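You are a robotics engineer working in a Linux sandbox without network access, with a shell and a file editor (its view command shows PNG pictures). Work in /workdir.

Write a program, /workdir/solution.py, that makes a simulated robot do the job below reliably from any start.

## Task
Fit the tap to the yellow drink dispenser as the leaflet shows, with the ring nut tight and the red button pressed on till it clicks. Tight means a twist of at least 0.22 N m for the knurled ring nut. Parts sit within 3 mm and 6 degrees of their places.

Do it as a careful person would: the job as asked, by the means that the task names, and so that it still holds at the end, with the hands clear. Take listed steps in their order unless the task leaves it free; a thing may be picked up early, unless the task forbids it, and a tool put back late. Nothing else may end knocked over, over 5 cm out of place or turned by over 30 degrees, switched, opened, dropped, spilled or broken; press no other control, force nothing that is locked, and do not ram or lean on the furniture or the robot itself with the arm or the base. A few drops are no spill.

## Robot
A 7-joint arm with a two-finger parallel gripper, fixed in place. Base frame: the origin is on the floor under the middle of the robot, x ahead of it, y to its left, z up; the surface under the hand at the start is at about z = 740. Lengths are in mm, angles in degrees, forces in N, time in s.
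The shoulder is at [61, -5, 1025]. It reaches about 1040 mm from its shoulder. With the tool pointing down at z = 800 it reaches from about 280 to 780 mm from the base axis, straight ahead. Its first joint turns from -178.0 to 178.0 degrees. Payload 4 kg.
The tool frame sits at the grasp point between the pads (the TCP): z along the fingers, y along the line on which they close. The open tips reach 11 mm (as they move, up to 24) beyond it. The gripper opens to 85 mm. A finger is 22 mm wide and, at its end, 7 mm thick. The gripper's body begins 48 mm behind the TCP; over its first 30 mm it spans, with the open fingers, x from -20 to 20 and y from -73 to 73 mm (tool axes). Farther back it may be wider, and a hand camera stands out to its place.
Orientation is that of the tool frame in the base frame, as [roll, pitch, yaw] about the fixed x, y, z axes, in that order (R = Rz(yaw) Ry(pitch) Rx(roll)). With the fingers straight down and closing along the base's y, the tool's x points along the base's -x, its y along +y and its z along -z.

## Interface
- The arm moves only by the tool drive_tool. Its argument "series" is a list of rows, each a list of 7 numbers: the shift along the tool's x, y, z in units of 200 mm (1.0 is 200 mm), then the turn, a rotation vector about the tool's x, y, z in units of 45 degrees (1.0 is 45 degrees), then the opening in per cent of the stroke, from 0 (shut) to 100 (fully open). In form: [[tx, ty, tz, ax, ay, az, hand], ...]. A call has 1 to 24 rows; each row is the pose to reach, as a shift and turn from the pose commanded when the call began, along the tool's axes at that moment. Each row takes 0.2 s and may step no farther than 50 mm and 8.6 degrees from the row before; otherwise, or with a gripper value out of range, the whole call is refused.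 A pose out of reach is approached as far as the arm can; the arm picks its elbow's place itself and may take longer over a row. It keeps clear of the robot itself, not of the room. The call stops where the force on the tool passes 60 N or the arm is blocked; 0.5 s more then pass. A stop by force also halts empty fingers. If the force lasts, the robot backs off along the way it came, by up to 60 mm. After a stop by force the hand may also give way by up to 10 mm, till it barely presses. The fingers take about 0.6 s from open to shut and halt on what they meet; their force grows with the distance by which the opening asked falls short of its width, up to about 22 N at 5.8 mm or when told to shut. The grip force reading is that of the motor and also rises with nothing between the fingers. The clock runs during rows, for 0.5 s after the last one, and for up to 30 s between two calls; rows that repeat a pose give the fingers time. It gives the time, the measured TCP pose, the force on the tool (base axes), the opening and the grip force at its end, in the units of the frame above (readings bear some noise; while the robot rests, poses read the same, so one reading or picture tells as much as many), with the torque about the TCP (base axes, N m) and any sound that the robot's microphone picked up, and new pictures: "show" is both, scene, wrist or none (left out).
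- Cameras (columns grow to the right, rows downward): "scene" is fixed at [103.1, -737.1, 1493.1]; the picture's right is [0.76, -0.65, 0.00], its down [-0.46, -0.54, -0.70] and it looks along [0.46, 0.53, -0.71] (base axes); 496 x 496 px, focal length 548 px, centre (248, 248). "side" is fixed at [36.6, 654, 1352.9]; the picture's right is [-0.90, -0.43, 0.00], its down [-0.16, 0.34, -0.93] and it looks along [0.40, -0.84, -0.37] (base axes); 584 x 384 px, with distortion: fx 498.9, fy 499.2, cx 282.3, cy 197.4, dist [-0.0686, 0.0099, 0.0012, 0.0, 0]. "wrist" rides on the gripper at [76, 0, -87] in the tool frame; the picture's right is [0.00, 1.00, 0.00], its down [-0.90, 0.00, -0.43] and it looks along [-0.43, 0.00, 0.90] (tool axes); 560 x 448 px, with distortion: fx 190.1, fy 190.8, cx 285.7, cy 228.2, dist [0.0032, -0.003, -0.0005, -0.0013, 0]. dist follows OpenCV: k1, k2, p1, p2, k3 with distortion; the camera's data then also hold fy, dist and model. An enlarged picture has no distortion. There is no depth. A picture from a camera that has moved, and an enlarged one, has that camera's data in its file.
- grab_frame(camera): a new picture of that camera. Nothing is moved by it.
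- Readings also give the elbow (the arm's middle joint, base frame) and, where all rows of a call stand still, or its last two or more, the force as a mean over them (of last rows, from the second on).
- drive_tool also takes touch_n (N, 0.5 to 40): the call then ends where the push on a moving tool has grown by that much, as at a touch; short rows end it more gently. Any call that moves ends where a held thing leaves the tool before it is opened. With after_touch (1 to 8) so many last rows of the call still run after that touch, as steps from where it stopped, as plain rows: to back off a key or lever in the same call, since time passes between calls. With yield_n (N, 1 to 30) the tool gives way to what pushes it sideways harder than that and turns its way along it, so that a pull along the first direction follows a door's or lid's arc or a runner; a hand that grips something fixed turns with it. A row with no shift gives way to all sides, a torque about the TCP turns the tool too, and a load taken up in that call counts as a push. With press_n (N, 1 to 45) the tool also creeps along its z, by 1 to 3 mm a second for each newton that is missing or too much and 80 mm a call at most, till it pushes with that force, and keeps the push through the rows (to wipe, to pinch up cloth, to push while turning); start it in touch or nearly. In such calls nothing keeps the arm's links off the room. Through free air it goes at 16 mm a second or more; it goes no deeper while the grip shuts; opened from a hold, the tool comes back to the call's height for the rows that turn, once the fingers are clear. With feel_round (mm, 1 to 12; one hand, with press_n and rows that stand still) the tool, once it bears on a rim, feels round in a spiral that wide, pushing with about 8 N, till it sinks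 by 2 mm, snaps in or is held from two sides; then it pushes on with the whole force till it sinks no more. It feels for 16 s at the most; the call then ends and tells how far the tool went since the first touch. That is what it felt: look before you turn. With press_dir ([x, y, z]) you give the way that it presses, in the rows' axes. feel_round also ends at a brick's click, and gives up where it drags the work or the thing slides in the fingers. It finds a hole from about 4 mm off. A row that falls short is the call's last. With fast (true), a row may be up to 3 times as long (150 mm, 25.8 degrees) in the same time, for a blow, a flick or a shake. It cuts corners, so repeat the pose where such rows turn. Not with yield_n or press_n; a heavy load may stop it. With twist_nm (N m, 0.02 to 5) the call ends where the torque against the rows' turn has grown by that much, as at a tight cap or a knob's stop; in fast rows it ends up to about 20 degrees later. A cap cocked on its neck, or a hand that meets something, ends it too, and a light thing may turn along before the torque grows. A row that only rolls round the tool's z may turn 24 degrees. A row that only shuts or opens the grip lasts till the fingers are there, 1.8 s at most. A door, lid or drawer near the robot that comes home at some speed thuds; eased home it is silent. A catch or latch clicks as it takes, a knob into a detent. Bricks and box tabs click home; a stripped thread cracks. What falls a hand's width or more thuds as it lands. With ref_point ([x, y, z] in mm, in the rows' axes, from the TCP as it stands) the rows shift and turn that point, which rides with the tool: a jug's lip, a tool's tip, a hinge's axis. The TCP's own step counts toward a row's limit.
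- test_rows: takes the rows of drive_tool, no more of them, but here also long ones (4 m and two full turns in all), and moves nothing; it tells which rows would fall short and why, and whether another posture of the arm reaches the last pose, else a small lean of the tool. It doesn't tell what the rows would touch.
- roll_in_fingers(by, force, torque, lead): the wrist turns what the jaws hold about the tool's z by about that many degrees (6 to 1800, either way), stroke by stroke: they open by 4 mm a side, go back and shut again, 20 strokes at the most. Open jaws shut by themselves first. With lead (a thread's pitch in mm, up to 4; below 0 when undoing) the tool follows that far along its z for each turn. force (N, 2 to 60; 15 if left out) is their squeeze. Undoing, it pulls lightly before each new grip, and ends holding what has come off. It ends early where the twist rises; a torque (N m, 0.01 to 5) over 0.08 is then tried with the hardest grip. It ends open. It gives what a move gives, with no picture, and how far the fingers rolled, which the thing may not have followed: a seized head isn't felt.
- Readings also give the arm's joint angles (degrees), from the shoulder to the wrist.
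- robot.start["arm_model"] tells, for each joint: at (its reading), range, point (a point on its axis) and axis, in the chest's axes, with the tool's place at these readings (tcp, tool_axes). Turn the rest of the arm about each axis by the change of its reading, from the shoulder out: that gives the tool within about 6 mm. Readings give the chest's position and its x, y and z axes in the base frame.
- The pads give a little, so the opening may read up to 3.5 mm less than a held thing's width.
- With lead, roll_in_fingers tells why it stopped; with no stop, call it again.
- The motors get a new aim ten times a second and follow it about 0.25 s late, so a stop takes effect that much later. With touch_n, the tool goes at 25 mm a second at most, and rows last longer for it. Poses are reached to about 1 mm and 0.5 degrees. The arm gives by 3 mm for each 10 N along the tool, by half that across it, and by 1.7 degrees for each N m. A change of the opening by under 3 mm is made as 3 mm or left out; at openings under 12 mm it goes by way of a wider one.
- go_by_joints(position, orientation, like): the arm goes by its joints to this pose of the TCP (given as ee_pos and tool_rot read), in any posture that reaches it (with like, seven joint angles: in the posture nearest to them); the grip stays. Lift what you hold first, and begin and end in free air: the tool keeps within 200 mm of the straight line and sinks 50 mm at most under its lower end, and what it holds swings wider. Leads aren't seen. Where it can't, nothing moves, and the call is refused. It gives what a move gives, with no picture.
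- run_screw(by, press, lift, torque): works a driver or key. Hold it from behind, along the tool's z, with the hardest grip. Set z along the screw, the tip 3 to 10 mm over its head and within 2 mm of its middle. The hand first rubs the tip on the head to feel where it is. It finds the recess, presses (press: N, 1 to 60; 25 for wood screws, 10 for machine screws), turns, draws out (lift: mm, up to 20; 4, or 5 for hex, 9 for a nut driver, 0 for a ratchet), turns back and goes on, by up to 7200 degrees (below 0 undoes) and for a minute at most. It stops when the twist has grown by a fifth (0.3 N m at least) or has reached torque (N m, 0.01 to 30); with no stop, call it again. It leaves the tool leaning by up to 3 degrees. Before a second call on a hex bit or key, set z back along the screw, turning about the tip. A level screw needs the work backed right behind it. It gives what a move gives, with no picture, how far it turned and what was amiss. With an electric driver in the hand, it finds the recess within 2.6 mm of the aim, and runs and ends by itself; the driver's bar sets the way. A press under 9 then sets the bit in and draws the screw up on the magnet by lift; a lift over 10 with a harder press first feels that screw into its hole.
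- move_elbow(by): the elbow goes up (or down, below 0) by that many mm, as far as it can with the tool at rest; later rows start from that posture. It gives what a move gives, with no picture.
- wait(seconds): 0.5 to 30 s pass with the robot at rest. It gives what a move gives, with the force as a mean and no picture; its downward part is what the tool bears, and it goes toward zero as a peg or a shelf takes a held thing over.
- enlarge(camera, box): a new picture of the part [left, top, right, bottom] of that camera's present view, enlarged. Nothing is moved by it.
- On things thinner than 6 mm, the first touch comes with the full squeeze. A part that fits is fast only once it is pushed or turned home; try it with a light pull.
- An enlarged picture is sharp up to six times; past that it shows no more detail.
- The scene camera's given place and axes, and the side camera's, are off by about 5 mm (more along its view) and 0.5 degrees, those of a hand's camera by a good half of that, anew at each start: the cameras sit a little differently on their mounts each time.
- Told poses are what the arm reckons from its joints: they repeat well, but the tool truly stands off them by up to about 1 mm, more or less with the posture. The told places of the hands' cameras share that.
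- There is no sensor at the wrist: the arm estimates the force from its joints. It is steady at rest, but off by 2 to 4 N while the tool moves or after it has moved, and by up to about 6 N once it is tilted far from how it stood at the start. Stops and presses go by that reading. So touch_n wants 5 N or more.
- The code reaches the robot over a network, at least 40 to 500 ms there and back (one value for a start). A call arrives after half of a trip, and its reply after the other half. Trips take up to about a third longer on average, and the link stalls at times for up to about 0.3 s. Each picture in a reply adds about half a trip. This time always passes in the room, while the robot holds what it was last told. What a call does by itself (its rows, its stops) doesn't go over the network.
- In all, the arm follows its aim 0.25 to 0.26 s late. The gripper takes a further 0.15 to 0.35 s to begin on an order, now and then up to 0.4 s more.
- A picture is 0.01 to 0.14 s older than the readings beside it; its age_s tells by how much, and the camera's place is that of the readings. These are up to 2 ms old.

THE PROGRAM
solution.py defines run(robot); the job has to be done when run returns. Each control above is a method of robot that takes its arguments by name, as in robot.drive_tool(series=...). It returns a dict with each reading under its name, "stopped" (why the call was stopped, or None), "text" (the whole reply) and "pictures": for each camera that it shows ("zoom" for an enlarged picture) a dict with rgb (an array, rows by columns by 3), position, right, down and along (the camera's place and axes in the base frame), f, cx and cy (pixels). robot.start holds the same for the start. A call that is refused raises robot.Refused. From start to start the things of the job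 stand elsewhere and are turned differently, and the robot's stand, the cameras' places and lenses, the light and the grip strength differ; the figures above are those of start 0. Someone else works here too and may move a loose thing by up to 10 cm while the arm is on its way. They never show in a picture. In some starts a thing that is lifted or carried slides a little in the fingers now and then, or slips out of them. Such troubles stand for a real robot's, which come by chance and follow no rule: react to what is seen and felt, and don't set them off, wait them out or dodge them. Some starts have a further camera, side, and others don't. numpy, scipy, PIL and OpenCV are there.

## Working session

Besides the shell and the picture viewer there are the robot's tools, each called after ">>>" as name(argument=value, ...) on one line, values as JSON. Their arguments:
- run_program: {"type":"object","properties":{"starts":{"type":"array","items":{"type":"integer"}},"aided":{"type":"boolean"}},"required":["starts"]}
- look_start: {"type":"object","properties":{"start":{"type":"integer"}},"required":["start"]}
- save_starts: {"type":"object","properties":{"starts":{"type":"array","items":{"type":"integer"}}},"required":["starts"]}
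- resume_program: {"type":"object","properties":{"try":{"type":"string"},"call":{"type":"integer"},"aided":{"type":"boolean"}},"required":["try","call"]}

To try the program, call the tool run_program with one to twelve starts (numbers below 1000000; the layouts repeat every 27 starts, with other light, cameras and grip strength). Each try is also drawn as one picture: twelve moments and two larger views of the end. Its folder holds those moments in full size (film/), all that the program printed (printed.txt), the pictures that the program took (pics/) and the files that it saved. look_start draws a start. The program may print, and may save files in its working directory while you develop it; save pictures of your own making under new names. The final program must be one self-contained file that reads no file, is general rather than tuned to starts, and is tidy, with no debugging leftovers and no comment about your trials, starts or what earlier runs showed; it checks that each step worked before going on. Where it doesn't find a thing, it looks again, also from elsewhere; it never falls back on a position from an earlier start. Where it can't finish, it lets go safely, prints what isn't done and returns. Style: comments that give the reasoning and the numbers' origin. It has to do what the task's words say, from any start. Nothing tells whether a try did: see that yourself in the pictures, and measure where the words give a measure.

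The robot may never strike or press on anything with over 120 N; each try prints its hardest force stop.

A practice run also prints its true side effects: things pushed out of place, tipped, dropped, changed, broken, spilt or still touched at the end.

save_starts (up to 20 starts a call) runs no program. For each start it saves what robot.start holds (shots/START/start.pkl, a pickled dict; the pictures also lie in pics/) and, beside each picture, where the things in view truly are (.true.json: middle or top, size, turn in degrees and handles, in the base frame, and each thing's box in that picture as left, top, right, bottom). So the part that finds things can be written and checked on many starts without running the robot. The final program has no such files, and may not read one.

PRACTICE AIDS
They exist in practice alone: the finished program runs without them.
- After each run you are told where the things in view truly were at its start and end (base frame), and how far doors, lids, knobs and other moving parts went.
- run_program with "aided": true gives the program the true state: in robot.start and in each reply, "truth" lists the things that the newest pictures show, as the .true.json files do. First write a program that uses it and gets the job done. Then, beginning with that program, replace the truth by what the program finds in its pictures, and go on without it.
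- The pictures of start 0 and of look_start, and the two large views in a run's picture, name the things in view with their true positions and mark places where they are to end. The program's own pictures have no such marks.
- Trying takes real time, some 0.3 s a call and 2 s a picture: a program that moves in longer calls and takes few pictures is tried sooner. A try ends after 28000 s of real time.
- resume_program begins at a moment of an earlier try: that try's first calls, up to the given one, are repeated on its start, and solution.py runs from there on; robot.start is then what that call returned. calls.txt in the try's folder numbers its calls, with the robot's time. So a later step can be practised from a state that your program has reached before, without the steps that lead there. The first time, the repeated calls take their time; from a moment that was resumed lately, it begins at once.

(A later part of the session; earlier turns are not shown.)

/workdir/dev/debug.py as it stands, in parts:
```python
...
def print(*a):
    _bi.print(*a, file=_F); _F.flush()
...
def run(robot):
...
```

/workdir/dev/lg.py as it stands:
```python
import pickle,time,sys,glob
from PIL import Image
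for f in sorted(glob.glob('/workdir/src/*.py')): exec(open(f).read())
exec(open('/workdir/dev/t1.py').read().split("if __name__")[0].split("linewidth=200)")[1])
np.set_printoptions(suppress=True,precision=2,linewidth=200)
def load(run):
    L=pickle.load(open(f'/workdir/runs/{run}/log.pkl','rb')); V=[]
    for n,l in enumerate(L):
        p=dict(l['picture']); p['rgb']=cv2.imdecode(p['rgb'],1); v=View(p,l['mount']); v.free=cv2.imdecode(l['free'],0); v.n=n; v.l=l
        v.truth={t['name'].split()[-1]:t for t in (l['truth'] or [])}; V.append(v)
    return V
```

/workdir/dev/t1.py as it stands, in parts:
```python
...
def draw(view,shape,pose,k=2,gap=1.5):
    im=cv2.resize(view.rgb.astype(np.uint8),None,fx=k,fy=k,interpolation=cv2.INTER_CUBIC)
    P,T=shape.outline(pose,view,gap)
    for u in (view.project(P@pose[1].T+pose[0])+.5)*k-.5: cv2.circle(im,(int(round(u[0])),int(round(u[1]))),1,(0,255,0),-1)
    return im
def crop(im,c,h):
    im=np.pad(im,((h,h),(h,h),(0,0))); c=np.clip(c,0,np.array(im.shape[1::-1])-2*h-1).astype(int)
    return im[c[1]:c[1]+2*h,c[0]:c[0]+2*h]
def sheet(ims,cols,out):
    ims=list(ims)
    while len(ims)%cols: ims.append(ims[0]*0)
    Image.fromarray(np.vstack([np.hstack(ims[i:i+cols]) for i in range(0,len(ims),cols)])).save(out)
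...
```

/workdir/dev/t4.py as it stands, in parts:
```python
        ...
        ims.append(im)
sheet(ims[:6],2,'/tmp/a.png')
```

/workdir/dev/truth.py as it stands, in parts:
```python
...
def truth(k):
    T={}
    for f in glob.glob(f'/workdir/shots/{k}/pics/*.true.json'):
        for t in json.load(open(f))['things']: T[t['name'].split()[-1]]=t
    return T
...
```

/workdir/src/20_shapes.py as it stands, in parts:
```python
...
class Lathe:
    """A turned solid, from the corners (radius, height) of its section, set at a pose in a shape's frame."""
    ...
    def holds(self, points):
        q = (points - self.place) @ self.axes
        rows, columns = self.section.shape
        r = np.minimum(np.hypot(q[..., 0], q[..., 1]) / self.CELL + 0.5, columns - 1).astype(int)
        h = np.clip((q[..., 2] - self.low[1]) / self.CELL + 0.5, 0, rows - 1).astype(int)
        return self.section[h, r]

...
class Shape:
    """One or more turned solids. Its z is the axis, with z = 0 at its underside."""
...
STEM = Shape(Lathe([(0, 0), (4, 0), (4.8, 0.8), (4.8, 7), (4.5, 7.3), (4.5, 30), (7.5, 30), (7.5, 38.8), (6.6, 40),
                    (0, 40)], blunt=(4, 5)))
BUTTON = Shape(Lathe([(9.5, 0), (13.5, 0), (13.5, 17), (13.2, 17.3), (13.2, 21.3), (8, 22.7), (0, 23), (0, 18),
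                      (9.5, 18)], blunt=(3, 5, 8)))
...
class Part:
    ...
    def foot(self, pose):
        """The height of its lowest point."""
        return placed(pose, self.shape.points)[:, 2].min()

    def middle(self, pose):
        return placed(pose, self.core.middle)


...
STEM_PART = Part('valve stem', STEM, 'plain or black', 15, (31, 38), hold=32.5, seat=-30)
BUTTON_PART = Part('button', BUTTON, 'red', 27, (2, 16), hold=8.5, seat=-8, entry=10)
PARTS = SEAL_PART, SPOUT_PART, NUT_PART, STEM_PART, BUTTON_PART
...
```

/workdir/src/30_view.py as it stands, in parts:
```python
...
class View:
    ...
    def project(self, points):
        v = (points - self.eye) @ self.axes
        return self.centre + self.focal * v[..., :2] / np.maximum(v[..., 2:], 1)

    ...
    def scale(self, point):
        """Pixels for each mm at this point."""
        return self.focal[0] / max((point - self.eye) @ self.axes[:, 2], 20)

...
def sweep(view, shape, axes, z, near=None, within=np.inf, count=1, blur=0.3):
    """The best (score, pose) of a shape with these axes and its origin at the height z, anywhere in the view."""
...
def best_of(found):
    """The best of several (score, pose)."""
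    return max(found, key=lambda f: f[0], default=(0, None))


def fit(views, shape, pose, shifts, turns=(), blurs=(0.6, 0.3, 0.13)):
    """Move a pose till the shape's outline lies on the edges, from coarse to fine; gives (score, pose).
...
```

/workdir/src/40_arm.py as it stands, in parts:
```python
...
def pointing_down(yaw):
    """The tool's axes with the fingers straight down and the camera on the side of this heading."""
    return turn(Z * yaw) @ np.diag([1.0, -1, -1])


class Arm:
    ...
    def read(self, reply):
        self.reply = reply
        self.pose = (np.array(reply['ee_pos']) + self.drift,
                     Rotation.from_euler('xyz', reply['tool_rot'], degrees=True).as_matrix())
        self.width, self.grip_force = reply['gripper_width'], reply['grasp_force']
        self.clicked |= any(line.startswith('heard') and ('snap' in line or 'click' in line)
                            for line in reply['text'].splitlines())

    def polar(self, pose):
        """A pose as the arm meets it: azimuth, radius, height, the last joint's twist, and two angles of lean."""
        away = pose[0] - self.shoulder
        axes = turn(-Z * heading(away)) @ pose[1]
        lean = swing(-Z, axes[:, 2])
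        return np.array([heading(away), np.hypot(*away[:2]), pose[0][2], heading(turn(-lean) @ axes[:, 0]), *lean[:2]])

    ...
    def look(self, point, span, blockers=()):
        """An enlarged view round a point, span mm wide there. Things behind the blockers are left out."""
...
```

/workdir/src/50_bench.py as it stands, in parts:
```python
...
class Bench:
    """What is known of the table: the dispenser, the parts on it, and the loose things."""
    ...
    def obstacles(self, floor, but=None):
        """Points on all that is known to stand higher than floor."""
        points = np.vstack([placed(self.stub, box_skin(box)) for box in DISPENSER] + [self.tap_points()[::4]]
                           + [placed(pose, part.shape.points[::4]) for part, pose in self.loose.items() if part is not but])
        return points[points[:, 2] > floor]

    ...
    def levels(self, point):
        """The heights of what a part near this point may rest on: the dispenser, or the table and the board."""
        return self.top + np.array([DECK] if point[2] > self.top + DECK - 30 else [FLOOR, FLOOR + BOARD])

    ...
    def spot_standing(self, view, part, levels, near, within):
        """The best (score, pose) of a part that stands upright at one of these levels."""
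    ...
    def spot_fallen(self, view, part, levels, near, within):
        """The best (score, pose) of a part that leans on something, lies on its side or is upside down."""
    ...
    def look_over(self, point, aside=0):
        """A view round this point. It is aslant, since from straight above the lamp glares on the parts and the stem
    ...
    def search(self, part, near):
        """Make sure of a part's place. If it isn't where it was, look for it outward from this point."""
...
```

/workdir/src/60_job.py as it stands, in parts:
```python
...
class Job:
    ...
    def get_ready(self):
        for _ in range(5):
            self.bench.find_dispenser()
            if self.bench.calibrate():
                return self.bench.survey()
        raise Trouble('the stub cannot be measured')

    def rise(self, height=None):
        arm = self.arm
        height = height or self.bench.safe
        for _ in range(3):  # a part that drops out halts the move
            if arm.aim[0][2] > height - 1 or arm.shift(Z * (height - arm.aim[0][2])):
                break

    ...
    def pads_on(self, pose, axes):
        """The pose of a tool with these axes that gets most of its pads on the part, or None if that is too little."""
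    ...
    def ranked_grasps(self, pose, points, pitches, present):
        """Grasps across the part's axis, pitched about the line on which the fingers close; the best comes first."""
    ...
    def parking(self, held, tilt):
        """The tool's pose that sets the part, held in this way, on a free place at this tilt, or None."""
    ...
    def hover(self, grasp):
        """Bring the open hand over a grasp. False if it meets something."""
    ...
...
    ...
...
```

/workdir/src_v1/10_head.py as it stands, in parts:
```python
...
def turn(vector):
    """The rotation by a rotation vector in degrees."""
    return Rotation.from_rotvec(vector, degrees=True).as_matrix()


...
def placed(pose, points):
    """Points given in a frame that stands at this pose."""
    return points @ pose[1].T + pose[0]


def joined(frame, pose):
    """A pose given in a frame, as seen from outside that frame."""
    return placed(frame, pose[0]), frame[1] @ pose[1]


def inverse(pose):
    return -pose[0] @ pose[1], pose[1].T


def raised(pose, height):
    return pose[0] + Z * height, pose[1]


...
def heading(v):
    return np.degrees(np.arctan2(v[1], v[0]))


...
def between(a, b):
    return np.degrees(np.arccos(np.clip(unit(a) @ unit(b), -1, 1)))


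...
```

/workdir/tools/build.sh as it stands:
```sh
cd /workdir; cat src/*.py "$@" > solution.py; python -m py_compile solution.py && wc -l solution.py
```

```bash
            before, grasp = grasp, self.choose_grasp(pose, [bench.board_points(around, point)], grasp) or self.choose_grasp(pose, present=grasp)
            if grasp and np.linalg.norm(turn_from(before[1], grasp[1])) < 8:
                if (pose[1][2, 2] == 1 and pose[0][2] < bench.top + DECK - 30) or not self.vacated:
                    self.vacated.append(np.array([*part.middle(pose)[:2], part.foot(pose)]))
                return self.take(pose, grasp)
        return False

    def take(self, pose, grasp):
        """Go down from over a grasp, grip the part and lift it. False if it isn't properly in the fingers then."""
        arm, part = self.arm, self.part
        self.grasps.append(grasp)
        tips = placed(grasp, corners(hand_boxes(part.width)[0]))[:, 2].min()
        arm.settle(raised(grasp, placed(pose, part.shape.points)[:, 2].max() - tips + 2))
        for _ in range(2):
            if not arm.feel(grasp) or arm.pose[0][2] < grasp[0][2] + 2:
                break
        else:
            return False
        for _ in range(6):  # rubber that gives can make the fingers halt early
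            arm.grip(part.squeeze)
            if not arm.reply['stopped']:
                break
        if not self.gripping() or abs(arm.width - part.width) > 5:
            arm.grip(part.width + 12)
            return False
        self.held = joined(inverse(arm.pose), pose)
        self.held[0][1] -= part.middle(self.held)[1]  # the fingers centre it
        self.sightings = 3  # the known height of what it stood on makes this worth several pictures
        self.bench.loose.pop(part, None)
        arm.shift(Z * 18, step=8)  # straight out of the holder, if it stands in that
        self.rise(arm.aim[0][2] + 35)
        return self.inspect()

    def gripping(self):
        """Empty fingers either shut fully or, if asked for the seal's opening, press on nothing."""
        return self.arm.width > 4 and self.arm.grip_force > 0.8

    def holds(self):
        """Whether the part is still in the fingers. They are given time to shut if it has just left them."""
        if self.held:
            self.arm.grip(self.part.squeeze)
            if not self.gripping():
                self.held, self.last = None, self.arm.pose[0]
                self.bench.upset.add(self.part)
        return bool(self.held)

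    def inspect(self):
        """Measure how the part sits in the fingers. False if it isn't to be seen there."""
        arm, part = self.arm, self.part
        if not self.gripping():
            return False
        view = arm.look(placed(joined(arm.pose, self.held), part.shape.middle), 110 if part is SPOUT_PART else 90)
        place, axes = known = joined(arm.pose, self.held)
        across = arm.pose[1][:, 1]
        # Rubber is flattened between the pads, which themselves give by 1.1 mm.
        squash = np.eye(3) - np.outer(across, across) * max(1 - (arm.width + 1.1) / part.width, 0) * (part.squeeze > 0)
        # The pads let it slide along them and pitch between them; a spout can also roll like a wheel.
        turns = [across * 4] + [axes[:, 2] * 2] * (part is SPOUT_PART)
        found = []
        for pitches, within in (((0, 7, -7), 8), ((0, 15, -15, 30, -30), 20)):
            for pitch in pitches if best_of(found)[0] < 0.6 else ():
                for _, start in sweep(view, part.core, squash @ turn(across * pitch) @ axes, place[2], place, within):
                    start = self.bench.aim_nozzle(view, start) if part is SPOUT_PART else start
                    found.append(fit([view], part.shape, start, free_shifts(view, start[0]), turns))
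        score, pose = best_of(found)
        if score < 0.45:
            return False
        pose = pose[0], np.linalg.solve(squash, pose[1])
        # One picture gives the distance only to 1 or 2 mm and the pitch to 2 degrees. So long as the part
        # shows no sign of having slid, these are averaged with what was known.
        before, now = part.middle(known), part.middle(pose)
        ray, turned = unit(now - view.eye), turn_from(axes, pose[1])
        slid = np.linalg.norm(np.cross(now - before, ray)) > 1.2 or np.linalg.norm(turned) > 4
        self.sightings = 1 if slid else self.sightings + 1
        axes = turn(turned / self.sightings) @ axes
        middle = now - ray * ((now - before) @ ray) * (1 - 1 / self.sightings)
        self.held = joined(inverse(arm.pose), (middle - axes @ part.core.middle, axes))
        return True

    def let_go(self):
        """Open the fingers and draw them up, off the part."""
        self.arm.grip(self.part.width + 8)
        self.held, self.last = None, self.arm.pose[0]
        self.arm.shift(Z * 40, step=12)

    def set_down(self):
        """Put the held part on a free place, upright if the hand can lean that far, to take it better."""
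        arm, bench, part = self.arm, self.bench, self.part
        goal = next(filter(None, (self.parking(self.held, tilt) for tilt in self.rests())), None)
        if not goal:
            raise Trouble(f'there is no room to set the {part.name} down')
        arm.travel(raised(goal, bench.safe - goal[0][2]), bench.safe)
        if not self.holds():
            return
        arm.feel(raised(goal, 8), force=9, step=8)
        self.lower(goal, 2)
        if self.holds():
            bench.loose[part] = joined(arm.pose, self.held)
            bench.upset.add(part)
            self.let_go()

    # Fitting a part

    def place(self):
        """Bring the held part down on the stub till it rests. False if it is lost or won't go on."""
        arm, bench, part = self.arm, self.bench, self.part
        lift, twist = part.entry - part.seat + 6, None

        def goal():
            return self.inspect() and self.placement(self.held, twist)

        seat = self.placement(self.held)
        for _ in range(4):
            if not seat:
                break
            twist = arm.polar(seat)[3]
            # Stand off, so that the part doesn't hide the stub. It is carried no higher than needed.
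            aside = seat[0] + Z * (lift + 6) - 62 * unit(seat[1][:, 0] * [1, 1, 0]), seat[1]
            arrived = arm.travel(aside, aside[0][2] + 4)
            seat = goal()
            if not seat or not arrived:
                continue
            view = arm.look(bench.stub[0] - Z * 20, 130, [placed(joined(arm.pose, self.held), part.shape.points)])
            if not bench.measure_stub(view):
                self.rise()
                bench.find_dispenser()
                seat = self.placement(self.held)
                continue
            seat = self.placement(self.held, twist)
            if seat:
                arm.settle(raised(seat, lift))
                seat = goal()
            if seat:
                arm.settle(raised(seat, lift - 3))
                arm.clicked = False
                # The nut stops where its thread begins, 4 mm up, and the button 1 mm up.
                if self.lower(seat, 6.5 if part is NUT_PART else 3):
                    return self.gripping()
                arm.move(raised(seat, lift), step=10)
        return False

    def on_stub(self):
        """The part's pose if it is on the stub, home or not, or else None.

        It has play there, which one view would take for height, so there is one from above and one aslant."""
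        arm, bench, part = self.arm, self.bench, self.part
        twist = np.clip(arm.polar(arm.aim)[3], -140, 140)
        for twist in (twist, twist - np.copysign(100, twist)):
            over = bench.stub[0] + Z * 55, pointing_down(heading(bench.stub[0] - arm.shoulder) + twist)
            arm.travel(over, over[0][2])
            arm.grip(70)
            views = [arm.look(bench.stub[0] - Z * 20, 130)]
            arm.shift(-70 * arm.aim[1][:, 0])
            views.append(arm.look(bench.stub[0] - Z * 20, 130))
            bench.fitted[part] = part.seat
            seen = bench.measure_stub(views[1])
            del bench.fitted[part]
            if not (seen or bench.measure_stub(views[1])):
                bench.find_dispenser()
                continue
            found = []
            for height in np.arange(part.seat, part.entry + 3, 4):
                shape = Shape(*part.core.solids, hidden_by=[solid.moved(-height) for solid in bench.tap_solids()])
                score, pose = fit(views, shape, raised(bench.stub, height), (X, Y, Z * 2), blurs=(1.0, 0.5, 0.25))
                if np.linalg.norm((pose[0] - bench.stub[0])[:2]) < 2.5 and pose[0][2] > bench.top + part.seat - 2.5:
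                    found.append((score, pose))
            score, pose = best_of(found)
            if score > 0.55:
                return bench.aim_nozzle(views[1], pose) if part is SPOUT_PART else pose
        return None

    def within(self, pose, height):
        """Whether a part on the stub is less than this over its seat, and, if it is the spout, between the ribs."""
        return (bool(pose) and pose[0][2] < self.bench.top + self.part.seat + height
                and between(pose[1][:, 0], self.bench.stub[1][:, 0]) < 12)

    def tighten(self):
        """Screw the nut down. True once it has taken well over 0.22 N m."""
        arm, bench = self.arm, self.bench
        azimuth = heading(bench.stub[0] - arm.shoulder)
        wound = pointing_down(azimuth + 145)
        arm.opening = 48
        arm.travel((bench.stub[0] + Z * 35, wound), bench.top + 50)
        # The fingertips go to the nut's lower half, 8 mm over the spout's nozzle.
        if arm.feel((bench.stub[0] + Z * 3.5, wound), force=9):
            return False
        for _ in range(8):  # it runs free for about three turns, and a stroke is 290 degrees
            if not arm.move((bench.stub[0] + Z * 3.5, wound)):
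                return False
            if not bench.measure_stub(arm.look(bench.stub[0] - Z * 20, 130), within=4):
                return False
            arm.settle((bench.stub[0] + Z * 3.5, wound))
            arm.grip(0)
            if abs(arm.width - 35) > 3:
                arm.grip(48)
                return False
            if self.stroke(azimuth):
                return True
        return False

    def stroke(self, azimuth):
        """Turn the gripped nut as far as the wrist goes, and let go. True if it became tight on the way."""
        arm = self.arm
        # The dispenser turns along on the table at 0.25 N m; pressed down by 10 N it bears about 0.4.
        pressed = self.bench.stub[0] - Z * 2.5
        arm.move((pressed, pointing_down(azimuth + 145)))
        # The torque shows in its reading and in the hand's lag, 1.7 degrees for each N m. Each scatters by
        # 0.08 N m and has an offset, so their mean is compared with what it was while the nut ran free.
        readings, twists, twist, tight = [], [0], 145, False
        while twist > -145 and not tight:
            twist -= 16 if readings and twists[-1] < 0.12 else 4  # from free to tight takes about 20 degrees
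            axes = pointing_down(azimuth + twist)
            if not arm.move((pressed, axes)):
                break
            readings.append((arm.reply['ft_torque'][2] + turn_from(axes, arm.pose[1])[2] / 1.7) / 2)
            twists.append(readings[-1] - np.median([0.1, 0.1, 0.1] + readings[:-5]))
            # If it stays up for long and rises no more, the fingers or the dispenser are slipping.
            tight = sum(twists[-3:]) / 3 > 0.29 or sum(twists[-6:]) / 6 > 0.23
        arm.move((pressed + Z * 5, arm.pose[1]))
        arm.grip(48)
        return tight

    def press_button(self):
        """Press on the button with the shut fingertips, harder each time, till it has clicked."""
        arm, bench = self.arm, self.bench
        top = bench.stub[0] + Z * (BUTTON_PART.seat + 23 + tip(0))
        over = top + Z * 8, arm.aim[1]
        arm.move(raised(over, 14))
        arm.grip(0)
        for force in (15, 22, 32):
            arm.settle(over)
            arm.feel(raised(over, -12 - force), force=force, step=1.5)  # the arm gives 0.8 mm for each newton
            arm.move(over, step=10)
            if arm.clicked:
                break
        return arm.clicked

    def drive_home(self):
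        """Tighten the nut or press the button that rests on the stub. True if that worked and it is at its seat."""
        self.bench.fitted[self.part] = self.part.seat + 2
        done = self.tighten() if self.part is NUT_PART else self.press_button()
        del self.bench.fitted[self.part]
        return done and self.within(self.on_stub(), 2.4)

    def retake(self, pose):
        """Take a part that sits wrongly on the stub off it again."""
        grasp = self.choose_grasp(pose)
        return bool(grasp) and self.hover(grasp) and self.take(pose, grasp)

    def fit_part(self, part):
        """Whatever befalls the part, look where it is and take the next step from there."""
        bench = self.bench
        self.part, self.grasps, self.arm.clicked = part, [], False
        self.last = self.vacated[-1] if self.vacated else bench.stub[0] + Z * FLOOR
        for _ in range(12):
            near = part not in bench.loose and np.linalg.norm(self.last - bench.stub[0]) < 150
            pose = self.on_stub() if near else None
            if part in (NUT_PART, BUTTON_PART) and self.within(pose, 7):
                home = self.drive_home()
            else:
                home = self.within(pose, 2.4)
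                if not home and (self.retake(pose) if pose else self.pick()) and self.place():
                    self.let_go()
                elif self.holds():
                    self.set_down()
            if home:
                bench.fitted[part] = part.seat
                return
        raise Trouble(f'the {part.name} will not go on')

    def withdraw(self):
        """Leave nothing in the fingers, and take the hand clear."""
        try:
            if self.holds():
                self.set_down()
        finally:
            self.rise(self.bench.safe + 40)


def run(robot):
    job = Job(robot)
    try:
        job.get_ready()
        for part in PARTS:
            job.fit_part(part)
        print('The tap is fitted.')
    except (Trouble, robot.Refused) as trouble:
        left = ', '.join(part.name for part in PARTS if part not in job.bench.fitted)
        print(f'Not finished: {trouble}. Still to be fitted: {left}.')
    try:
        job.withdraw()
    except (Trouble, robot.Refused) as trouble:
        print(f'The hand could not be cleared: {trouble}.')
EOF
python - <<'EOF'
def sub(f, old, new):
    s = open(f).read()
    assert s.count(old) == 1, (f, old[:60], s.count(old))
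    open(f, 'w').write(s.replace(old, new))
f='/workdir/src/50_bench.py'
sub(f,"def take_stock(self, view, point):","def take_stock(self, view, point, but=None):")
sub(f,"""            if part in self.fitted:
                continue
            known""","""            if part in self.fitted or part is but:
                continue
            known""")
f='/workdir/dev/debug.py'
sub(f,"""print('  >', n, *[x.name for x in a if isinstance(x, Part)], '#%d' % self.arm.robot.calls)""","""print('  >', n, *[x.name for x in a if isinstance(x, Part)], self.part.name if isinstance(self, Job) else '', '#%d' % self.arm.robot.calls)""")
sub(f,"""                else: print('  <', n, r)
""","""                elif n in ('confirm', 'search'): print('  <', n, r, *([self.loose[a[0]][0], 'axis', self.loose[a[0]][1][:, 2]] if a[0] in self.loose else []))
                elif n == 'choose_grasp' and r: print('  <', n, r[0], 'polar', self.arm.polar(r)[3:], 'pitch %.0f' % between(r[1][:, 2], -a[0][1][:, 2]))
                elif n == 'on_stub' and r: print('  <', n, r[0] - self.bench.stub[0] - Z * self.part.seat, '%.1f' % between(r[1][:, 0], self.bench.stub[1][:, 0]))
                else: print('  <', n, r)
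                if isinstance(self, Job) and n in ('pick', 'place', 'set_down', 'on_stub', 'drive_home', 'retake'): _STORY.append(n + ('' if r or n == 'set_down' else '!'))
                if n == 'fit_part': _STORY.append('|')
""")
sub(f,"_TINT = [];","_STORY = []; _TINT = [];")
sub(f,"'calibrate', 'measure_stub', 'survey')","'calibrate', 'measure_stub', 'survey', 'confirm', 'search')")
sub(f,"('placement', 'entry', 'grasp_pose', 'board_points', 'rise')","('placement', 'pads_on', 'gap', 'ranked_grasps', 'rests', 'parking', 'gripping', 'within', 'rise')")
sub(f,"def print(*a): _bi.print(*a, file=_F); _F.flush()","""def print(*a):
    _bi.print(*a, file=_F); _F.flush()
    if str(a[0]).startswith(('The ', 'Not ')): _bi.print(*a)""")
sub(f,"    _bi.print(*_ERR,","    _bi.print(' '.join(_STORY).replace('pick place on_stub |', 'ok').replace('pick place on_stub on_stub drive_home |', 'ok'))\n    _bi.print(*_ERR,")
EOF
sh tools/build.sh dev/debug.py
```

```text
1470 solution.py
```

```bash
cd /workdir && cat > dev/t5.py <<'EOF'
exec(open('dev/lg.py').read())
import os
from multiprocessing import Pool
KEY=dict(zip(('seal','spout','nut','stem','button'),PARTS))
def job(run):
    V=load(run); out=[]; ims=[]
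    for v in V:
        if 'tag' not in v.l: continue
        key,kind=v.l['tag']; part=KEY[key]
        b=Bench(None); b.stub,b.top,b.white=(v if kind=='near' else V[v.n+1]).l['bench']; b.upset={part}
        p=v.l['point']
        if p[2]<700: continue
        t=time.time(); a=(v,part,b.levels(p),p,np.inf if kind=='far' else 15)
        s0,p0=b.spot_standing(*a); s1,p1=b.spot_fallen(*a)
        T=v.truth.get(key)
        txt='%s %s %s tilt %s | '%(run[4:],key,kind,T and T['tilt'])
        for s,q in ((s0,p0),(s1,p1)):
            txt+=('%.2f d%s tilt %.0f | '%(s,(placed(q,part.shape.middle)-p).round(1),between(q[1][:,2],Z)) if q else '- | ')
        out.append(txt+'%.0fs'%(time.time()-t))
        s,q=best_of([(s0,p0),(s1-.05,p1)])
        if q and T and (T['tilt']%180>3 or p[2]>850):
            k=3.5/v.scale(q[0]); im=crop(draw(v,part.shape,q,k,gap=2),k*v.project(part.middle(q)),110); cv2.putText(im,f'{run[9:]} {key} {kind} {s:.2f}',(2,12),0,.45,(255,255,0)); ims.append(im)
    return out,ims
runs=[r for r in sorted(os.listdir('runs')) if r.startswith('022') and os.path.exists(f'runs/{r}/log.pkl')]
with Pool(2) as P: R=P.map(job,runs)
for o,_ in R: print('\n'.join(o))
sheet(sum([i for _,i in R],[]),6,'/tmp/a.png')
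EOF
time OMP_NUM_THREADS=1 python dev/t5.py
```

```text
start27 seal far tilt 0 | - | - | 17s
start27 seal near tilt 0 | - | 0.29 d[-8.3 -2.2 14.6] tilt 83 | 4s
start27 spout far tilt 180 | 0.86 d[ 0.1 -1.5  0.5] tilt 0 | 0.86 d[-0.1 -1.4  0.5] tilt 1 | 18s
start27 spout near tilt 180 | 0.87 d[-0.1 -1.7  0.5] tilt 0 | 0.89 d[-1.1 -2.1  1.6] tilt 11 | 6s
start27 nut far tilt 33 | - | 0.77 d[-0.2 -1.7 -0.8] tilt 33 | 12s
start27 nut near tilt 33 | 0.23 d[-1.3 -3.4 -8.5] tilt 0 | 0.80 d[ 0.4 -1.4 -0.9] tilt 33 | 6s
start27 stem far tilt 85 | 0.40 d[48.5 83.6 21.5] tilt 0 | 0.55 d[ 34.  -59.2  27.2] tilt 28 | 11s
start27 stem near tilt 85 | - | 0.35 d[-5.7 -7.9 21.6] tilt 15 | 6s
start27 button far tilt 0 | 0.85 d[-0.3 -1.8  1. ] tilt 0 | 0.86 d[-2.3 -4.  -5.9] tilt 6 | 13s
start27 button near tilt 0 | 0.90 d[-0.2 -1.4  1. ] tilt 0 | 0.93 d[-0.8 -2.4  3.7] tilt 14 | 5s
start28 seal far tilt 0 | 0.92 d[ 1.9 -0.3  8.5] tilt 0 | 0.93 d[ 2.1 -0.2  9.1] tilt 2 | 13s
start28 seal near tilt 0 | 0.94 d[-0.7 -0.7  0.5] tilt 0 | 0.95 d[-0.6 -0.7  0.9] tilt 1 | 4s
start28 spout far tilt 0 | 0.88 d[-1.2 -0.9  0.5] tilt 0 | 0.92 d[-1.4 -0.8  0.7] tilt 1 | 20s
start28 spout near tilt 0 | 0.89 d[-1.4 -1.   0.5] tilt 0 | 0.91 d[-2.2 -1.5  5.4] tilt 11 | 5s
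start28 stem far tilt 85 | 0.39 d[11.7  6.8 13.5] tilt 0 | 0.62 d[ 25.5 -17.9  20.4] tilt 33 | 12s
start28 stem near tilt 85 | - | 0.49 d[-1.6 -1.   0.1] tilt 84 | 5s
start29 seal far tilt 180 | - | - | 14s
start29 seal near tilt 180 | 0.87 d[ 0.  -0.3  0.2] tilt 0 | 0.88 d[ 0.1 -0.2  0.7] tilt 2 | 4s
start29 spout far tilt 180 | 0.86 d[ 0.2 -0.5  0.2] tilt 0 | 0.86 d[ 0.  -0.2  0.2] tilt 0 | 24s
start29 spout near tilt 180 | 0.86 d[ 0.4 -0.8  0.2] tilt 0 | 0.87 d[ 0.  -0.6  0.2] tilt 0 | 8s
start29 nut far tilt 0 | 0.87 d[-0.1 -0.1  0.2] tilt 0 | 0.90 d[-2.8 -2.5 -3.4] tilt 18 | 16s
start29 nut near tilt 0 | 0.85 d[-0.5 -0.3  0.2] tilt 0 | 0.87 d[-0.4 -0.2  0.4] tilt 1 | 5s
start29 stem far tilt 0 | 0.75 d[0.2 0.1 0.2] tilt 0 | 0.82 d[ 10.5 -89.6  -1.8] tilt 39 | 12s
start29 stem near tilt 0 | 0.73 d[ 0.2 -0.4  0.2] tilt 0 | 0.74 d[-0.1 -0.8  0.2] tilt 1 | 5s
start29 button far tilt 90 | 0.55 d[3.4 5.5 5.7] tilt 0 | 0.72 d[1.3 5.  1.4] tilt 21 | 11s
start29 button near tilt 90 | 0.46 d[ 0.7  1.4 -2.3] tilt 0 | 0.64 d[ 0.1  1.8 -0.7] tilt 8 | 4s
start31 seal far tilt 180 | 0.90 d[-1.4 -0.3  0.1] tilt 0 | 0.91 d[1.7 0.5 8.5] tilt 2 | 20s
start31 seal near tilt 180 | 0.87 d[-1.  -0.2  0.1] tilt 0 | 0.89 d[-1.  -0.2  0.6] tilt 2 | 6s
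start32 seal far tilt 43 | 0.62 d[-2.4 -1.7 -9.7] tilt 0 | 0.70 d[ 0.4 -0.5 -2.5] tilt 27 | 18s
start32 seal near tilt 43 | 0.54 d[-0.4 -0.9 -9.7] tilt 0 | 0.87 d[1.8 0.1 1. ] tilt 43 | 4s
start32 spout far tilt 0 | 0.86 d[2.  0.7 1.3] tilt 0 | 0.87 d[2.2 0.6 1.8] tilt 1 | 21s
start32 spout near tilt 0 | 0.85 d[1.4 0.6 1.3] tilt 0 | 0.85 d[1.1 0.6 1.5] tilt 0 | 6s
start32 nut far tilt 0 | 0.86 d[-1.4 -1.2 -6.7] tilt 0 | 0.91 d[-1.6 -1.4 -1.6] tilt 21 | 14s
start32 nut near tilt 0 | 0.88 d[1.3 0.  1.3] tilt 0 | 0.88 d[1.4 0.  1.4] tilt 0 | 6s
start32 stem far tilt 85 | 0.35 d[-132.2  -65.3   22.3] tilt 0 | 0.61 d[1.6 5.7 9.1] tilt 84 | 14s
start32 stem near tilt 85 | - | 0.56 d[1.9 0.7 0.8] tilt 85 | 6s
real	3m34.632s
user	6m12.887s
sys	0m2.913s
```

View /tmp/a.png

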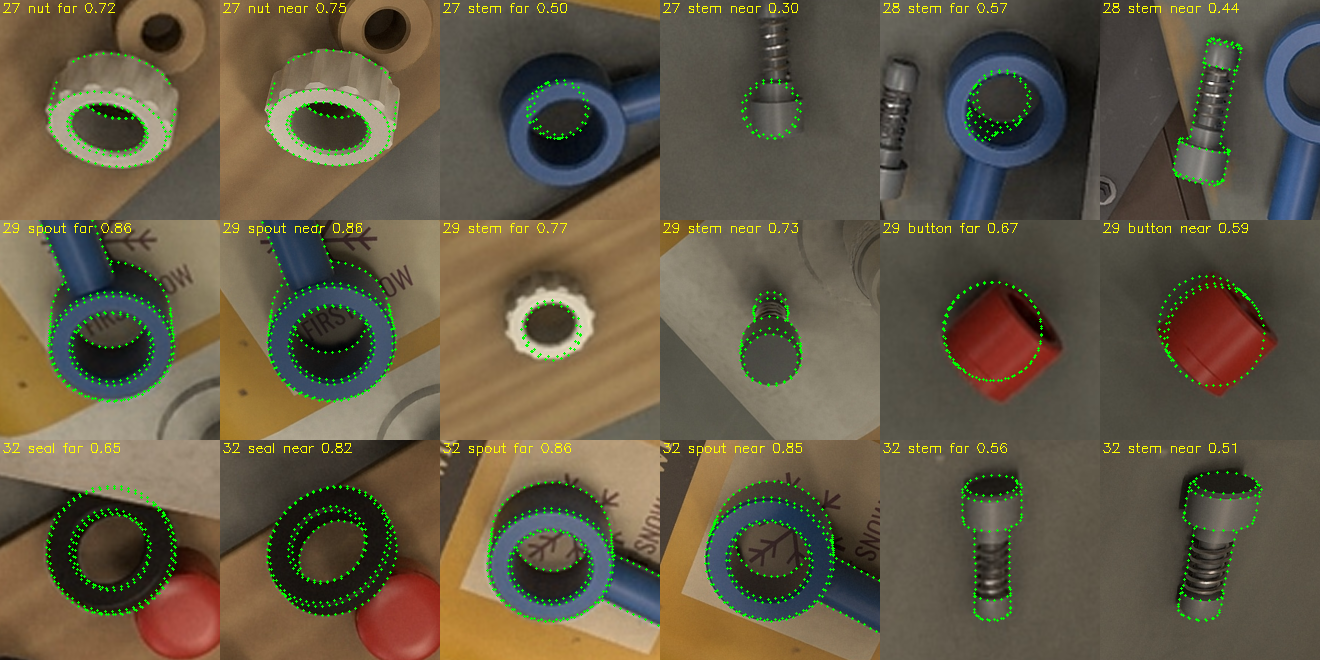

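```bash
cd /workdir && cat > /tmp/c.py <<'EOF'
exec(open('dev/lg.py').read())
ims=[]
for run,keys in (('022_start27',('seal','stem')),('022_start28',('stem',)),('022_start29',('seal','button')),('022_start32',('stem',))):
    for v in load(run):
        if 'tag' in v.l and v.l['tag'][0] in keys:
            p=v.l['point']; k=(6 if v.l['tag'][0]!='seal' else 3)/v.scale(p)
            im=crop(cv2.resize(v.rgb.astype(np.uint8),None,fx=k,fy=k,interpolation=cv2.INTER_CUBIC),k*v.project(p),160); cv2.putText(im,f'{run[9:]} {v.l["tag"]}',(2,12),0,.45,(255,255,0)); ims.append(im)
sheet(ims,4,'/tmp/a.png')
EOF
python /tmp/c.py
```

```text
(no output)
```

View /tmp/a.png

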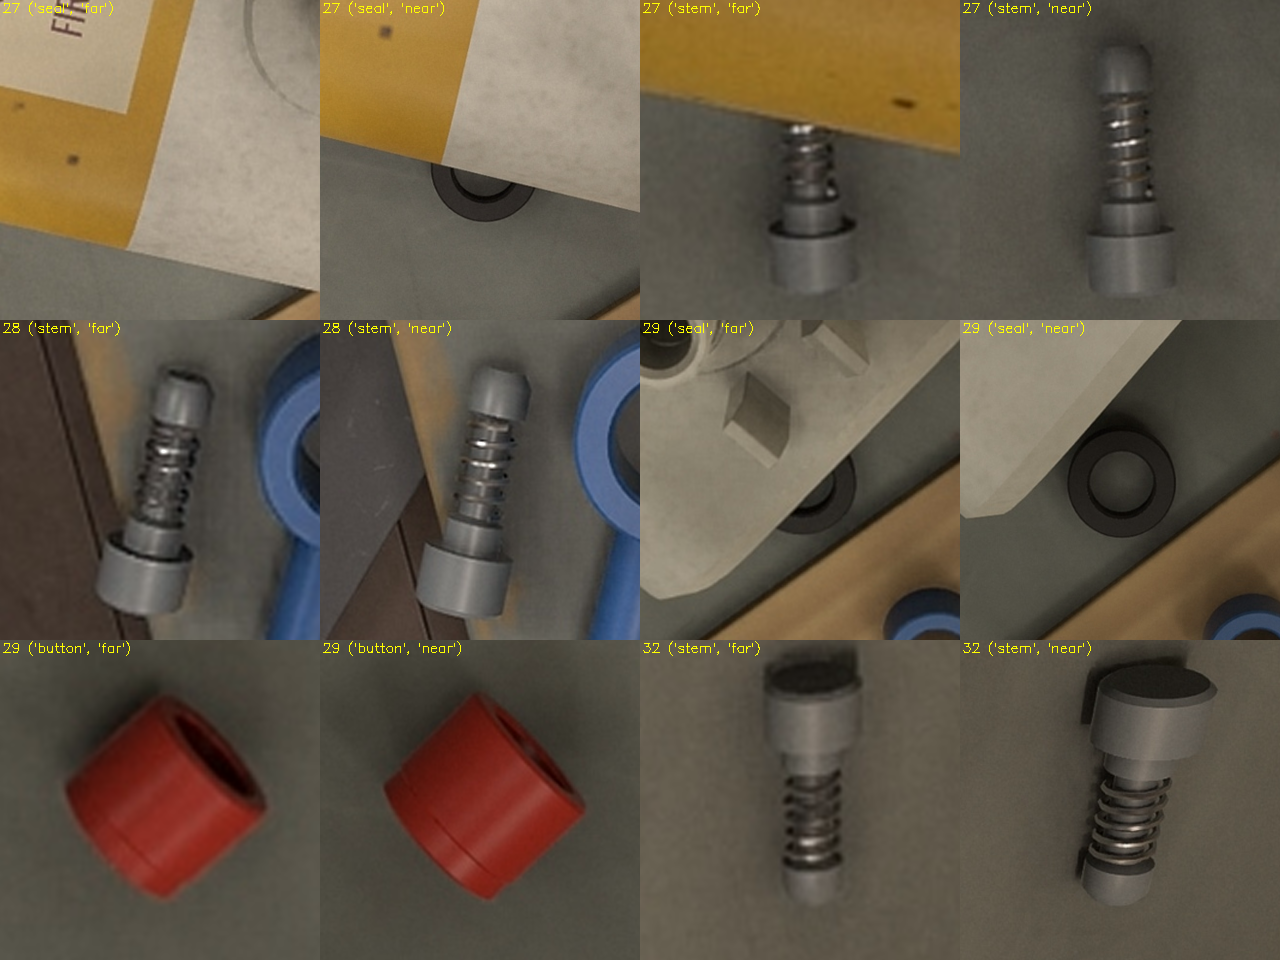

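```bash
cd /workdir && cat > /tmp/d.py <<'EOF'
exec(open('dev/lg.py').read())
def stem(coils,contour):
    mid=[(4.5-(0 if contour else 0.01*(k%2)),h) for k,h in enumerate(coils)]
    c=[(0,0),(3.6,0),(4.8,1.5),(4.8,7.3)]+mid+[(4.7,25),(4.7,30),(7.5,30),(7.5,38.8),(6.6,40),(0,40)]
    return Shape(Lathe(c,blunt=(5+len(mid),)))
M=dict(A=STEM,B=stem([10,13,16,19,22],True),C=stem([10,13,16,19,22],False),D=stem([11,16,21],False))
for run,key in (('022_start27','stem'),('022_start28','stem'),('022_start32','stem'),('022_start29','button')):
    for v in load(run):
        if 'tag' in v.l and v.l['tag'][0]==key:
            p=v.l['point']; txt=f'{run[9:]} {v.l["tag"]} '
            for n,sh in (M.items() if key=='stem' else [('b',BUTTON)]):
                found=[]
                for yaw in range(0,360,12):
                    ax=turn(Z*yaw)@turn(Y*87); z=740.5-(sh.points@ax[2]).min()
                    found+=sweep(v,sh,ax,z,count=3,blur=.5)
                tr=[f for f in found if np.linalg.norm(placed(f[1],sh.middle)-p)<6]; fa=[f for f in found if np.linalg.norm(placed(f[1],sh.middle)-p)>25]
                def ref(c):
                    return best_of([fit([v],sh,st,(X,Y),[Z*3],blurs=(1,.6,.3,.13)) for _,st in sorted(c,key=lambda f:-f[0])[:3]])
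                a,b=ref(tr),ref(fa)
                txt+='| %s sweep %.2f/%.2f fit %.2f/%.2f '%(n,best_of(tr)[0],best_of(fa)[0],a[0],b[0])
            print(txt,flush=True)
# upright
for run,ns in (('019_start10',(48,49,50)),('019_start0',(14,43,57)),('019_start12',(12,32))):
    V=load(run)
    for n in ns:
        v=V[n]; p=np.array(v.truth['stem']['centre'])-Z*20; txt=f'{run} {n} '
        for k,sh in M.items():
            s0,st=sweep(v,sh,np.eye(3),p[2],p,5)[0]; s,q=fit([v],sh,st,(X,Y)); txt+='| %s %.2f %.2f %s'%(k,s0,s,(q[0]-p)[:2])
        print(txt)
EOF
time python /tmp/d.py
```

```text
27 ('stem', 'far') | A sweep 0.29/0.36 fit 0.27/0.35 | B sweep 0.24/0.32 fit 0.24/0.29 | C sweep 0.19/0.33 fit 0.10/0.30 | D sweep 0.19/0.36 fit 0.12/0.33 
27 ('stem', 'near') | A sweep 0.40/0.29 fit 0.40/0.26 | B sweep 0.27/0.24 fit 0.27/0.18 | C sweep 0.00/0.28 fit 0.00/0.23 | D sweep 0.28/0.28 fit 0.33/0.24 
28 ('stem', 'far') | A sweep 0.59/0.36 fit 0.58/0.41 | B sweep 0.36/0.30 fit 0.40/0.25 | C sweep 0.33/0.35 fit 0.38/0.31 | D sweep 0.41/0.34 fit 0.44/0.27 
28 ('stem', 'near') | A sweep 0.39/0.39 fit 0.44/0.43 | B sweep 0.25/0.38 fit 0.24/0.30 | C sweep 0.25/0.45 fit 0.21/0.36 | D sweep 0.32/0.44 fit 0.33/0.37 
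32 ('stem', 'far') | A sweep 0.46/0.34 fit 0.57/0.41 | B sweep 0.36/0.26 fit 0.50/0.30 | C sweep 0.34/0.28 fit 0.48/0.25 | D sweep 0.35/0.29 fit 0.47/0.21 
32 ('stem', 'near') | A sweep 0.46/0.20 fit 0.28/0.22 | B sweep 0.51/0.17 fit 0.52/0.15 | C sweep 0.55/0.18 fit 0.43/0.20 | D sweep 0.49/0.21 fit 0.27/0.24 
29 ('button', 'far') | b sweep 0.65/0.47 fit 0.64/0.49 
29 ('button', 'near') | b sweep 0.54/0.41 fit 0.56/0.54 
019_start10 48 | A 0.59 0.59 [1.02 1.37]| B 0.57 0.55 [1.13 1.37]| C 0.59 0.58 [1.11 1.37]| D 0.60 0.60 [1.12 1.28]
019_start10 49 | A 0.64 0.54 [0.77 1.26]| B 0.60 0.54 [0.78 1.24]| C 0.62 0.56 [0.75 1.24]| D 0.60 0.56 [0.77 1.25]
019_start10 50 | A 0.56 0.56 [0.27 1.96]| B 0.51 0.51 [0.05 2.1 ]| C 0.51 0.52 [0.05 2.09]| D 0.55 0.55 [0.13 1.97]
019_start0 14 | A 0.69 0.66 [-1.61  2.08]| B 0.68 0.64 [-1.98  2.03]| C 0.67 0.64 [-1.98  2.03]| D 0.69 0.65 [-1.7   2.12]
019_start0 43 | A 0.57 0.55 [-1.19  1.69]| B 0.53 0.51 [-1.18  1.69]| C 0.53 0.51 [-1.18  1.7 ]| D 0.56 0.53 [-1.21  1.76]
019_start0 57 | A 0.73 0.68 [-1.39  1.74]| B 0.72 0.66 [-1.41  1.77]| C 0.73 0.68 [-1.42  1.77]| D 0.73 0.67 [-1.37  1.74]
019_start12 12 | A 0.62 0.61 [0.59 1.05]| B 0.58 0.59 [0.26 0.32]| C 0.61 0.61 [0.19 0.57]| D 0.66 0.63 [0.18 0.54]
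019_start12 32 | A 0.70 0.70 [-0.44  0.56]| B 0.69 0.69 [-0.42  0.54]| C 0.69 0.70 [-0.39  0.51]| D 0.70 0.68 [-0.45  0.5 ]
real	2m11.381s
user	2m10.677s
sys	0m0.857s
```

```bash
cd /workdir && cat > dev/e12.py <<'EOF'

# experiment: lay the stem and the button down, turn them over, and photograph them
def run(robot):
    job = Job(robot); arm, bench = job.arm, job.bench
    job.get_ready()
    def truth(key):
        T = {t['name'].split()[-1]: t for t in robot.grab_frame(camera='wrist').get('truth', [])}
        return T.get(key)
    for part in (STEM_PART, BUTTON_PART):
        key = part.name.split()[-1]; job.part = part; job.grasps = []
        bench.search(part, bench.stub[0]); pose = bench.loose[part]
        if part is STEM_PART and pose[0][2] > 744: continue
        job.vacated = [pose[0].copy()]
        for tilt, pitches in ((90, (35, -35, 40, -40, 45, -45, 50, -50, 55, -55)), (180, (125, -125, 130, -130, 135, -135, 140, -140, 145, -145))):
            points = bench.obstacles(part.foot(pose) + 2, but=part)
            grasp = next((g for g in job.ranked_grasps(pose, points, pitches, None) if job.parking(joined(inverse(g), pose), tilt)), None)
            if not grasp: _bi.print(key, tilt, 'no grasp'); break
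            ok = job.hover(grasp)
            v = arm.look(part.middle(pose), 100); _LOG[-1].update(tag=(key, 'near'), bench=(bench.stub, bench.top, bench.white), pose0=pose)
            ok = ok and job.take(pose, grasp)
            if not job.holds(): _bi.print(key, tilt, 'not taken'); break
            job.rests = lambda: (tilt,)
            job.set_down(); pose = bench.loose[part]
            job.rise(); t = None
            for aside in (0, 50, -50):
                bench.look_over(part.middle(pose), aside); _LOG[-1].update(tag=(key, 'far'), bench=(bench.stub, bench.top, bench.white), pose0=pose)
                t = truth(key) or t
            _bi.print(key, tilt, ok, 'polar', arm.polar(grasp)[3:].round(), 'expected', part.middle(pose).round(1), 'true', t and (t['centre'], t['tilt']))
            if not t or abs(t['tilt'] - tilt) > 10: break
            axis = pose[1][:, 2]; axes = turn(Z * heading(axis)) @ turn(Y * t['tilt'])
            pose = np.array(t['centre']) + (bench.stub[0] - true_stub(robot, bench)) - axes @ part.shape.middle, axes
            pose = raised(pose, job.vacated[0][2] - part.foot(pose)); bench.loose[part] = pose
        else:
            g = job.pads_on(pose, pointing_down(heading(pose[0] - arm.shoulder) + 90))
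            job.hover(g); arm.look(part.middle(pose), 100); _LOG[-1].update(tag=(key, 'near'), bench=(bench.stub, bench.top, bench.white), pose0=pose)
        job.rise()
def true_stub(robot, bench): return bench.stub[0]
EOF
cat dev/e12.py dev/debug.py > /tmp/x.py && sh tools/build.sh /tmp/x.py
```

```text
1507 solution.py
```

>>> run_program(starts=[27,28,35], aided=true)

```text
start 27: the program ran to its end; ended at 202 s after 103 calls; force stops 0; side effects: none; picture: runs/023_start27/film.png
truly, at the start (base frame, mm): drink dispenser middle [531.0, -186.0, 840.0], turned -47.0 degrees; tap seal middle [434.0, -384.0, 752.0], turned 113.0 degrees; tap spout middle [493.0, -424.0, 758.0], turned -90.0 degrees; valve stem middle [438.0, -568.0, 760.0], turned -109.0 degrees; knurled ring nut middle [496.0, -561.0, 747.0], turned 153.0 degrees; tap button middle [555.0, -402.0, 759.0], turned -90.0 degrees; tap parts board middle [495.0, -440.0, 752.0], turned -90.0 degrees; dispenser leaflet middle [819.0, -319.0, 873.0], turned -97.0 degrees
truly, at the end (base frame, mm): drink dispenser middle [531.0, -186.0, 840.0], turned -47.0 degrees; tap seal middle [434.0, -384.0, 752.0], turned 113.0 degrees; tap spout middle [493.0, -424.0, 758.0], turned -90.0 degrees; valve stem middle [447.0, -566.0, 747.0], turned 105.0 degrees; knurled ring nut middle [496.0, -561.0, 747.0], turned 153.0 degrees; tap button middle [558.0, -401.0, 761.0], turned 111.0 degrees; tap parts board middle [495.0, -440.0, 752.0], turned -90.0 degrees; dispenser leaflet middle [819.0, -319.0, 873.0], turned -97.0 degrees
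stem 90 True polar [-93.  35.  -2.] expected [ 439.  -569.7  756. ] true ([447.0, -566.0, 747.0], 85)
stem 180 no grasp
button 90 True polar [-95.  35.  -3.] expected [ 556.3 -402.1  761.7] true ([558.0, -401.0, 761.0], 90)
button 180 no grasp
set_down set_down
END real 86 s, 103 calls, 26 looks

start 28: the program ran to its end; ended at 198 s after 96 calls; force stops 0; side effects: tap stem is still touched; picture: runs/023_start28/film.png
truly, at the start (base frame, mm): drink dispenser middle [287.0, -403.0, 840.0], turned 119.0 degrees; tap seal middle [100.0, -521.0, 752.0], turned -133.0 degrees; tap spout middle [129.0, -578.0, 758.0], turned -133.0 degrees; valve stem middle [-25.0, -644.0, 760.0], turned -115.0 degrees; knurled ring nut middle [26.0, -706.0, 747.0], turned -168.0 degrees; tap button middle [167.0, -611.0, 759.0], turned 141.0 degrees; tap parts board middle [119.0, -591.0, 752.0], turned -133.0 degrees
truly, at the end (base frame, mm): drink dispenser middle [287.0, -403.0, 840.0], turned 119.0 degrees; tap seal middle [100.0, -521.0, 752.0], turned -133.0 degrees; tap spout middle [129.0, -578.0, 758.0], turned -133.0 degrees; valve stem middle [-38.0, -643.0, 760.0], turned -81.0 degrees; knurled ring nut middle [26.0, -706.0, 747.0], turned -168.0 degrees; tap button middle [167.0, -611.0, 759.0], turned 141.0 degrees; tap parts board middle [119.0, -591.0, 752.0], turned -133.0 degrees; brown mailer right front ear middle [180.0, -465.0, 521.0], turned to -0.0 degrees (shut 90.0, open 0.0)
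truly, parts that move: brown mailer front wall turns from 90 (shut) to 0 (open) degrees: 0 at the start, 0 to 0 on the way, 0 at the end; brown mailer right front ear turns from 90 (shut) to 0 (open) degrees: -0 at the start, -0 to -0 on the way, -0 at the end
stem 90 True polar [ 89. -35.   0.] expected [ -25.9 -644.8  755.9] true ([-19.0, -645.0, 747.0], 85)
set_down set_down
KeyError(Part(name='valve stem', shape=<<run_path>.Shape object at 0x7efc6a963230>, tints='plain or black', width=15, band=(31, 38), hold=32.5, seat=-30, entry=0, squeeze=0, reversible=False, core=<<run_path>.Shape object at 0x7efc6a963230>)) END real 77 s, 96 calls, 23 looks

start 35: the program ran to its end; ended at 232 s after 110 calls; force stops 0; side effects: none; picture: runs/023_start35/film.png
truly, at the start (base frame, mm): drink dispenser middle [334.0, -447.0, 840.0], turned 146.0 degrees; tap seal middle [134.0, -555.0, 752.0], turned -139.0 degrees; tap spout middle [157.0, -615.0, 758.0], turned -139.0 degrees; valve stem middle [5.0, -676.0, 760.0], turned -32.0 degrees; knurled ring nut middle [44.0, -724.0, 747.0], turned 147.0 degrees; tap button middle [214.0, -647.0, 759.0], turned -139.0 degrees
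truly, at the end (base frame, mm): drink dispenser middle [334.0, -447.0, 840.0], turned 146.0 degrees; tap seal middle [134.0, -555.0, 752.0], turned -139.0 degrees; tap spout middle [157.0, -615.0, 758.0], turned -139.0 degrees; valve stem middle [11.0, -677.0, 747.0], turned 83.0 degrees; knurled ring nut middle [44.0, -724.0, 747.0], turned 147.0 degrees; tap button middle [212.0, -647.0, 762.0], turned -106.0 degrees; tap parts board middle [146.0, -627.0, 752.0], turned -139.0 degrees
truly, parts that move: brown mailer front wall turns from 90 (shut) to 0 (open) degrees: 0 at the start, 0 to 0 on the way, 0 at the end; brown mailer right front ear turns from 90 (shut) to 0 (open) degrees: -0 at the start, -0 to -0 on the way, -0 at the end; brown mailer left front ear turns from 90 (shut) to 0 (open) degrees: -0 at the start, -0 to -0 on the way, -0 at the end
stem 90 True polar [-92.  35.  -1.] expected [   4.2 -675.8  755.3] true ([11.0, -677.0, 747.0], 85)
stem 180 no grasp
button 90 True polar [ 91. -40.  -1.] expected [ 213.2 -646.4  762.6] true ([212.0, -647.0, 762.0], 90)
button 180 no grasp
set_down set_down
END real 97 s, 110 calls, 29 looks
```

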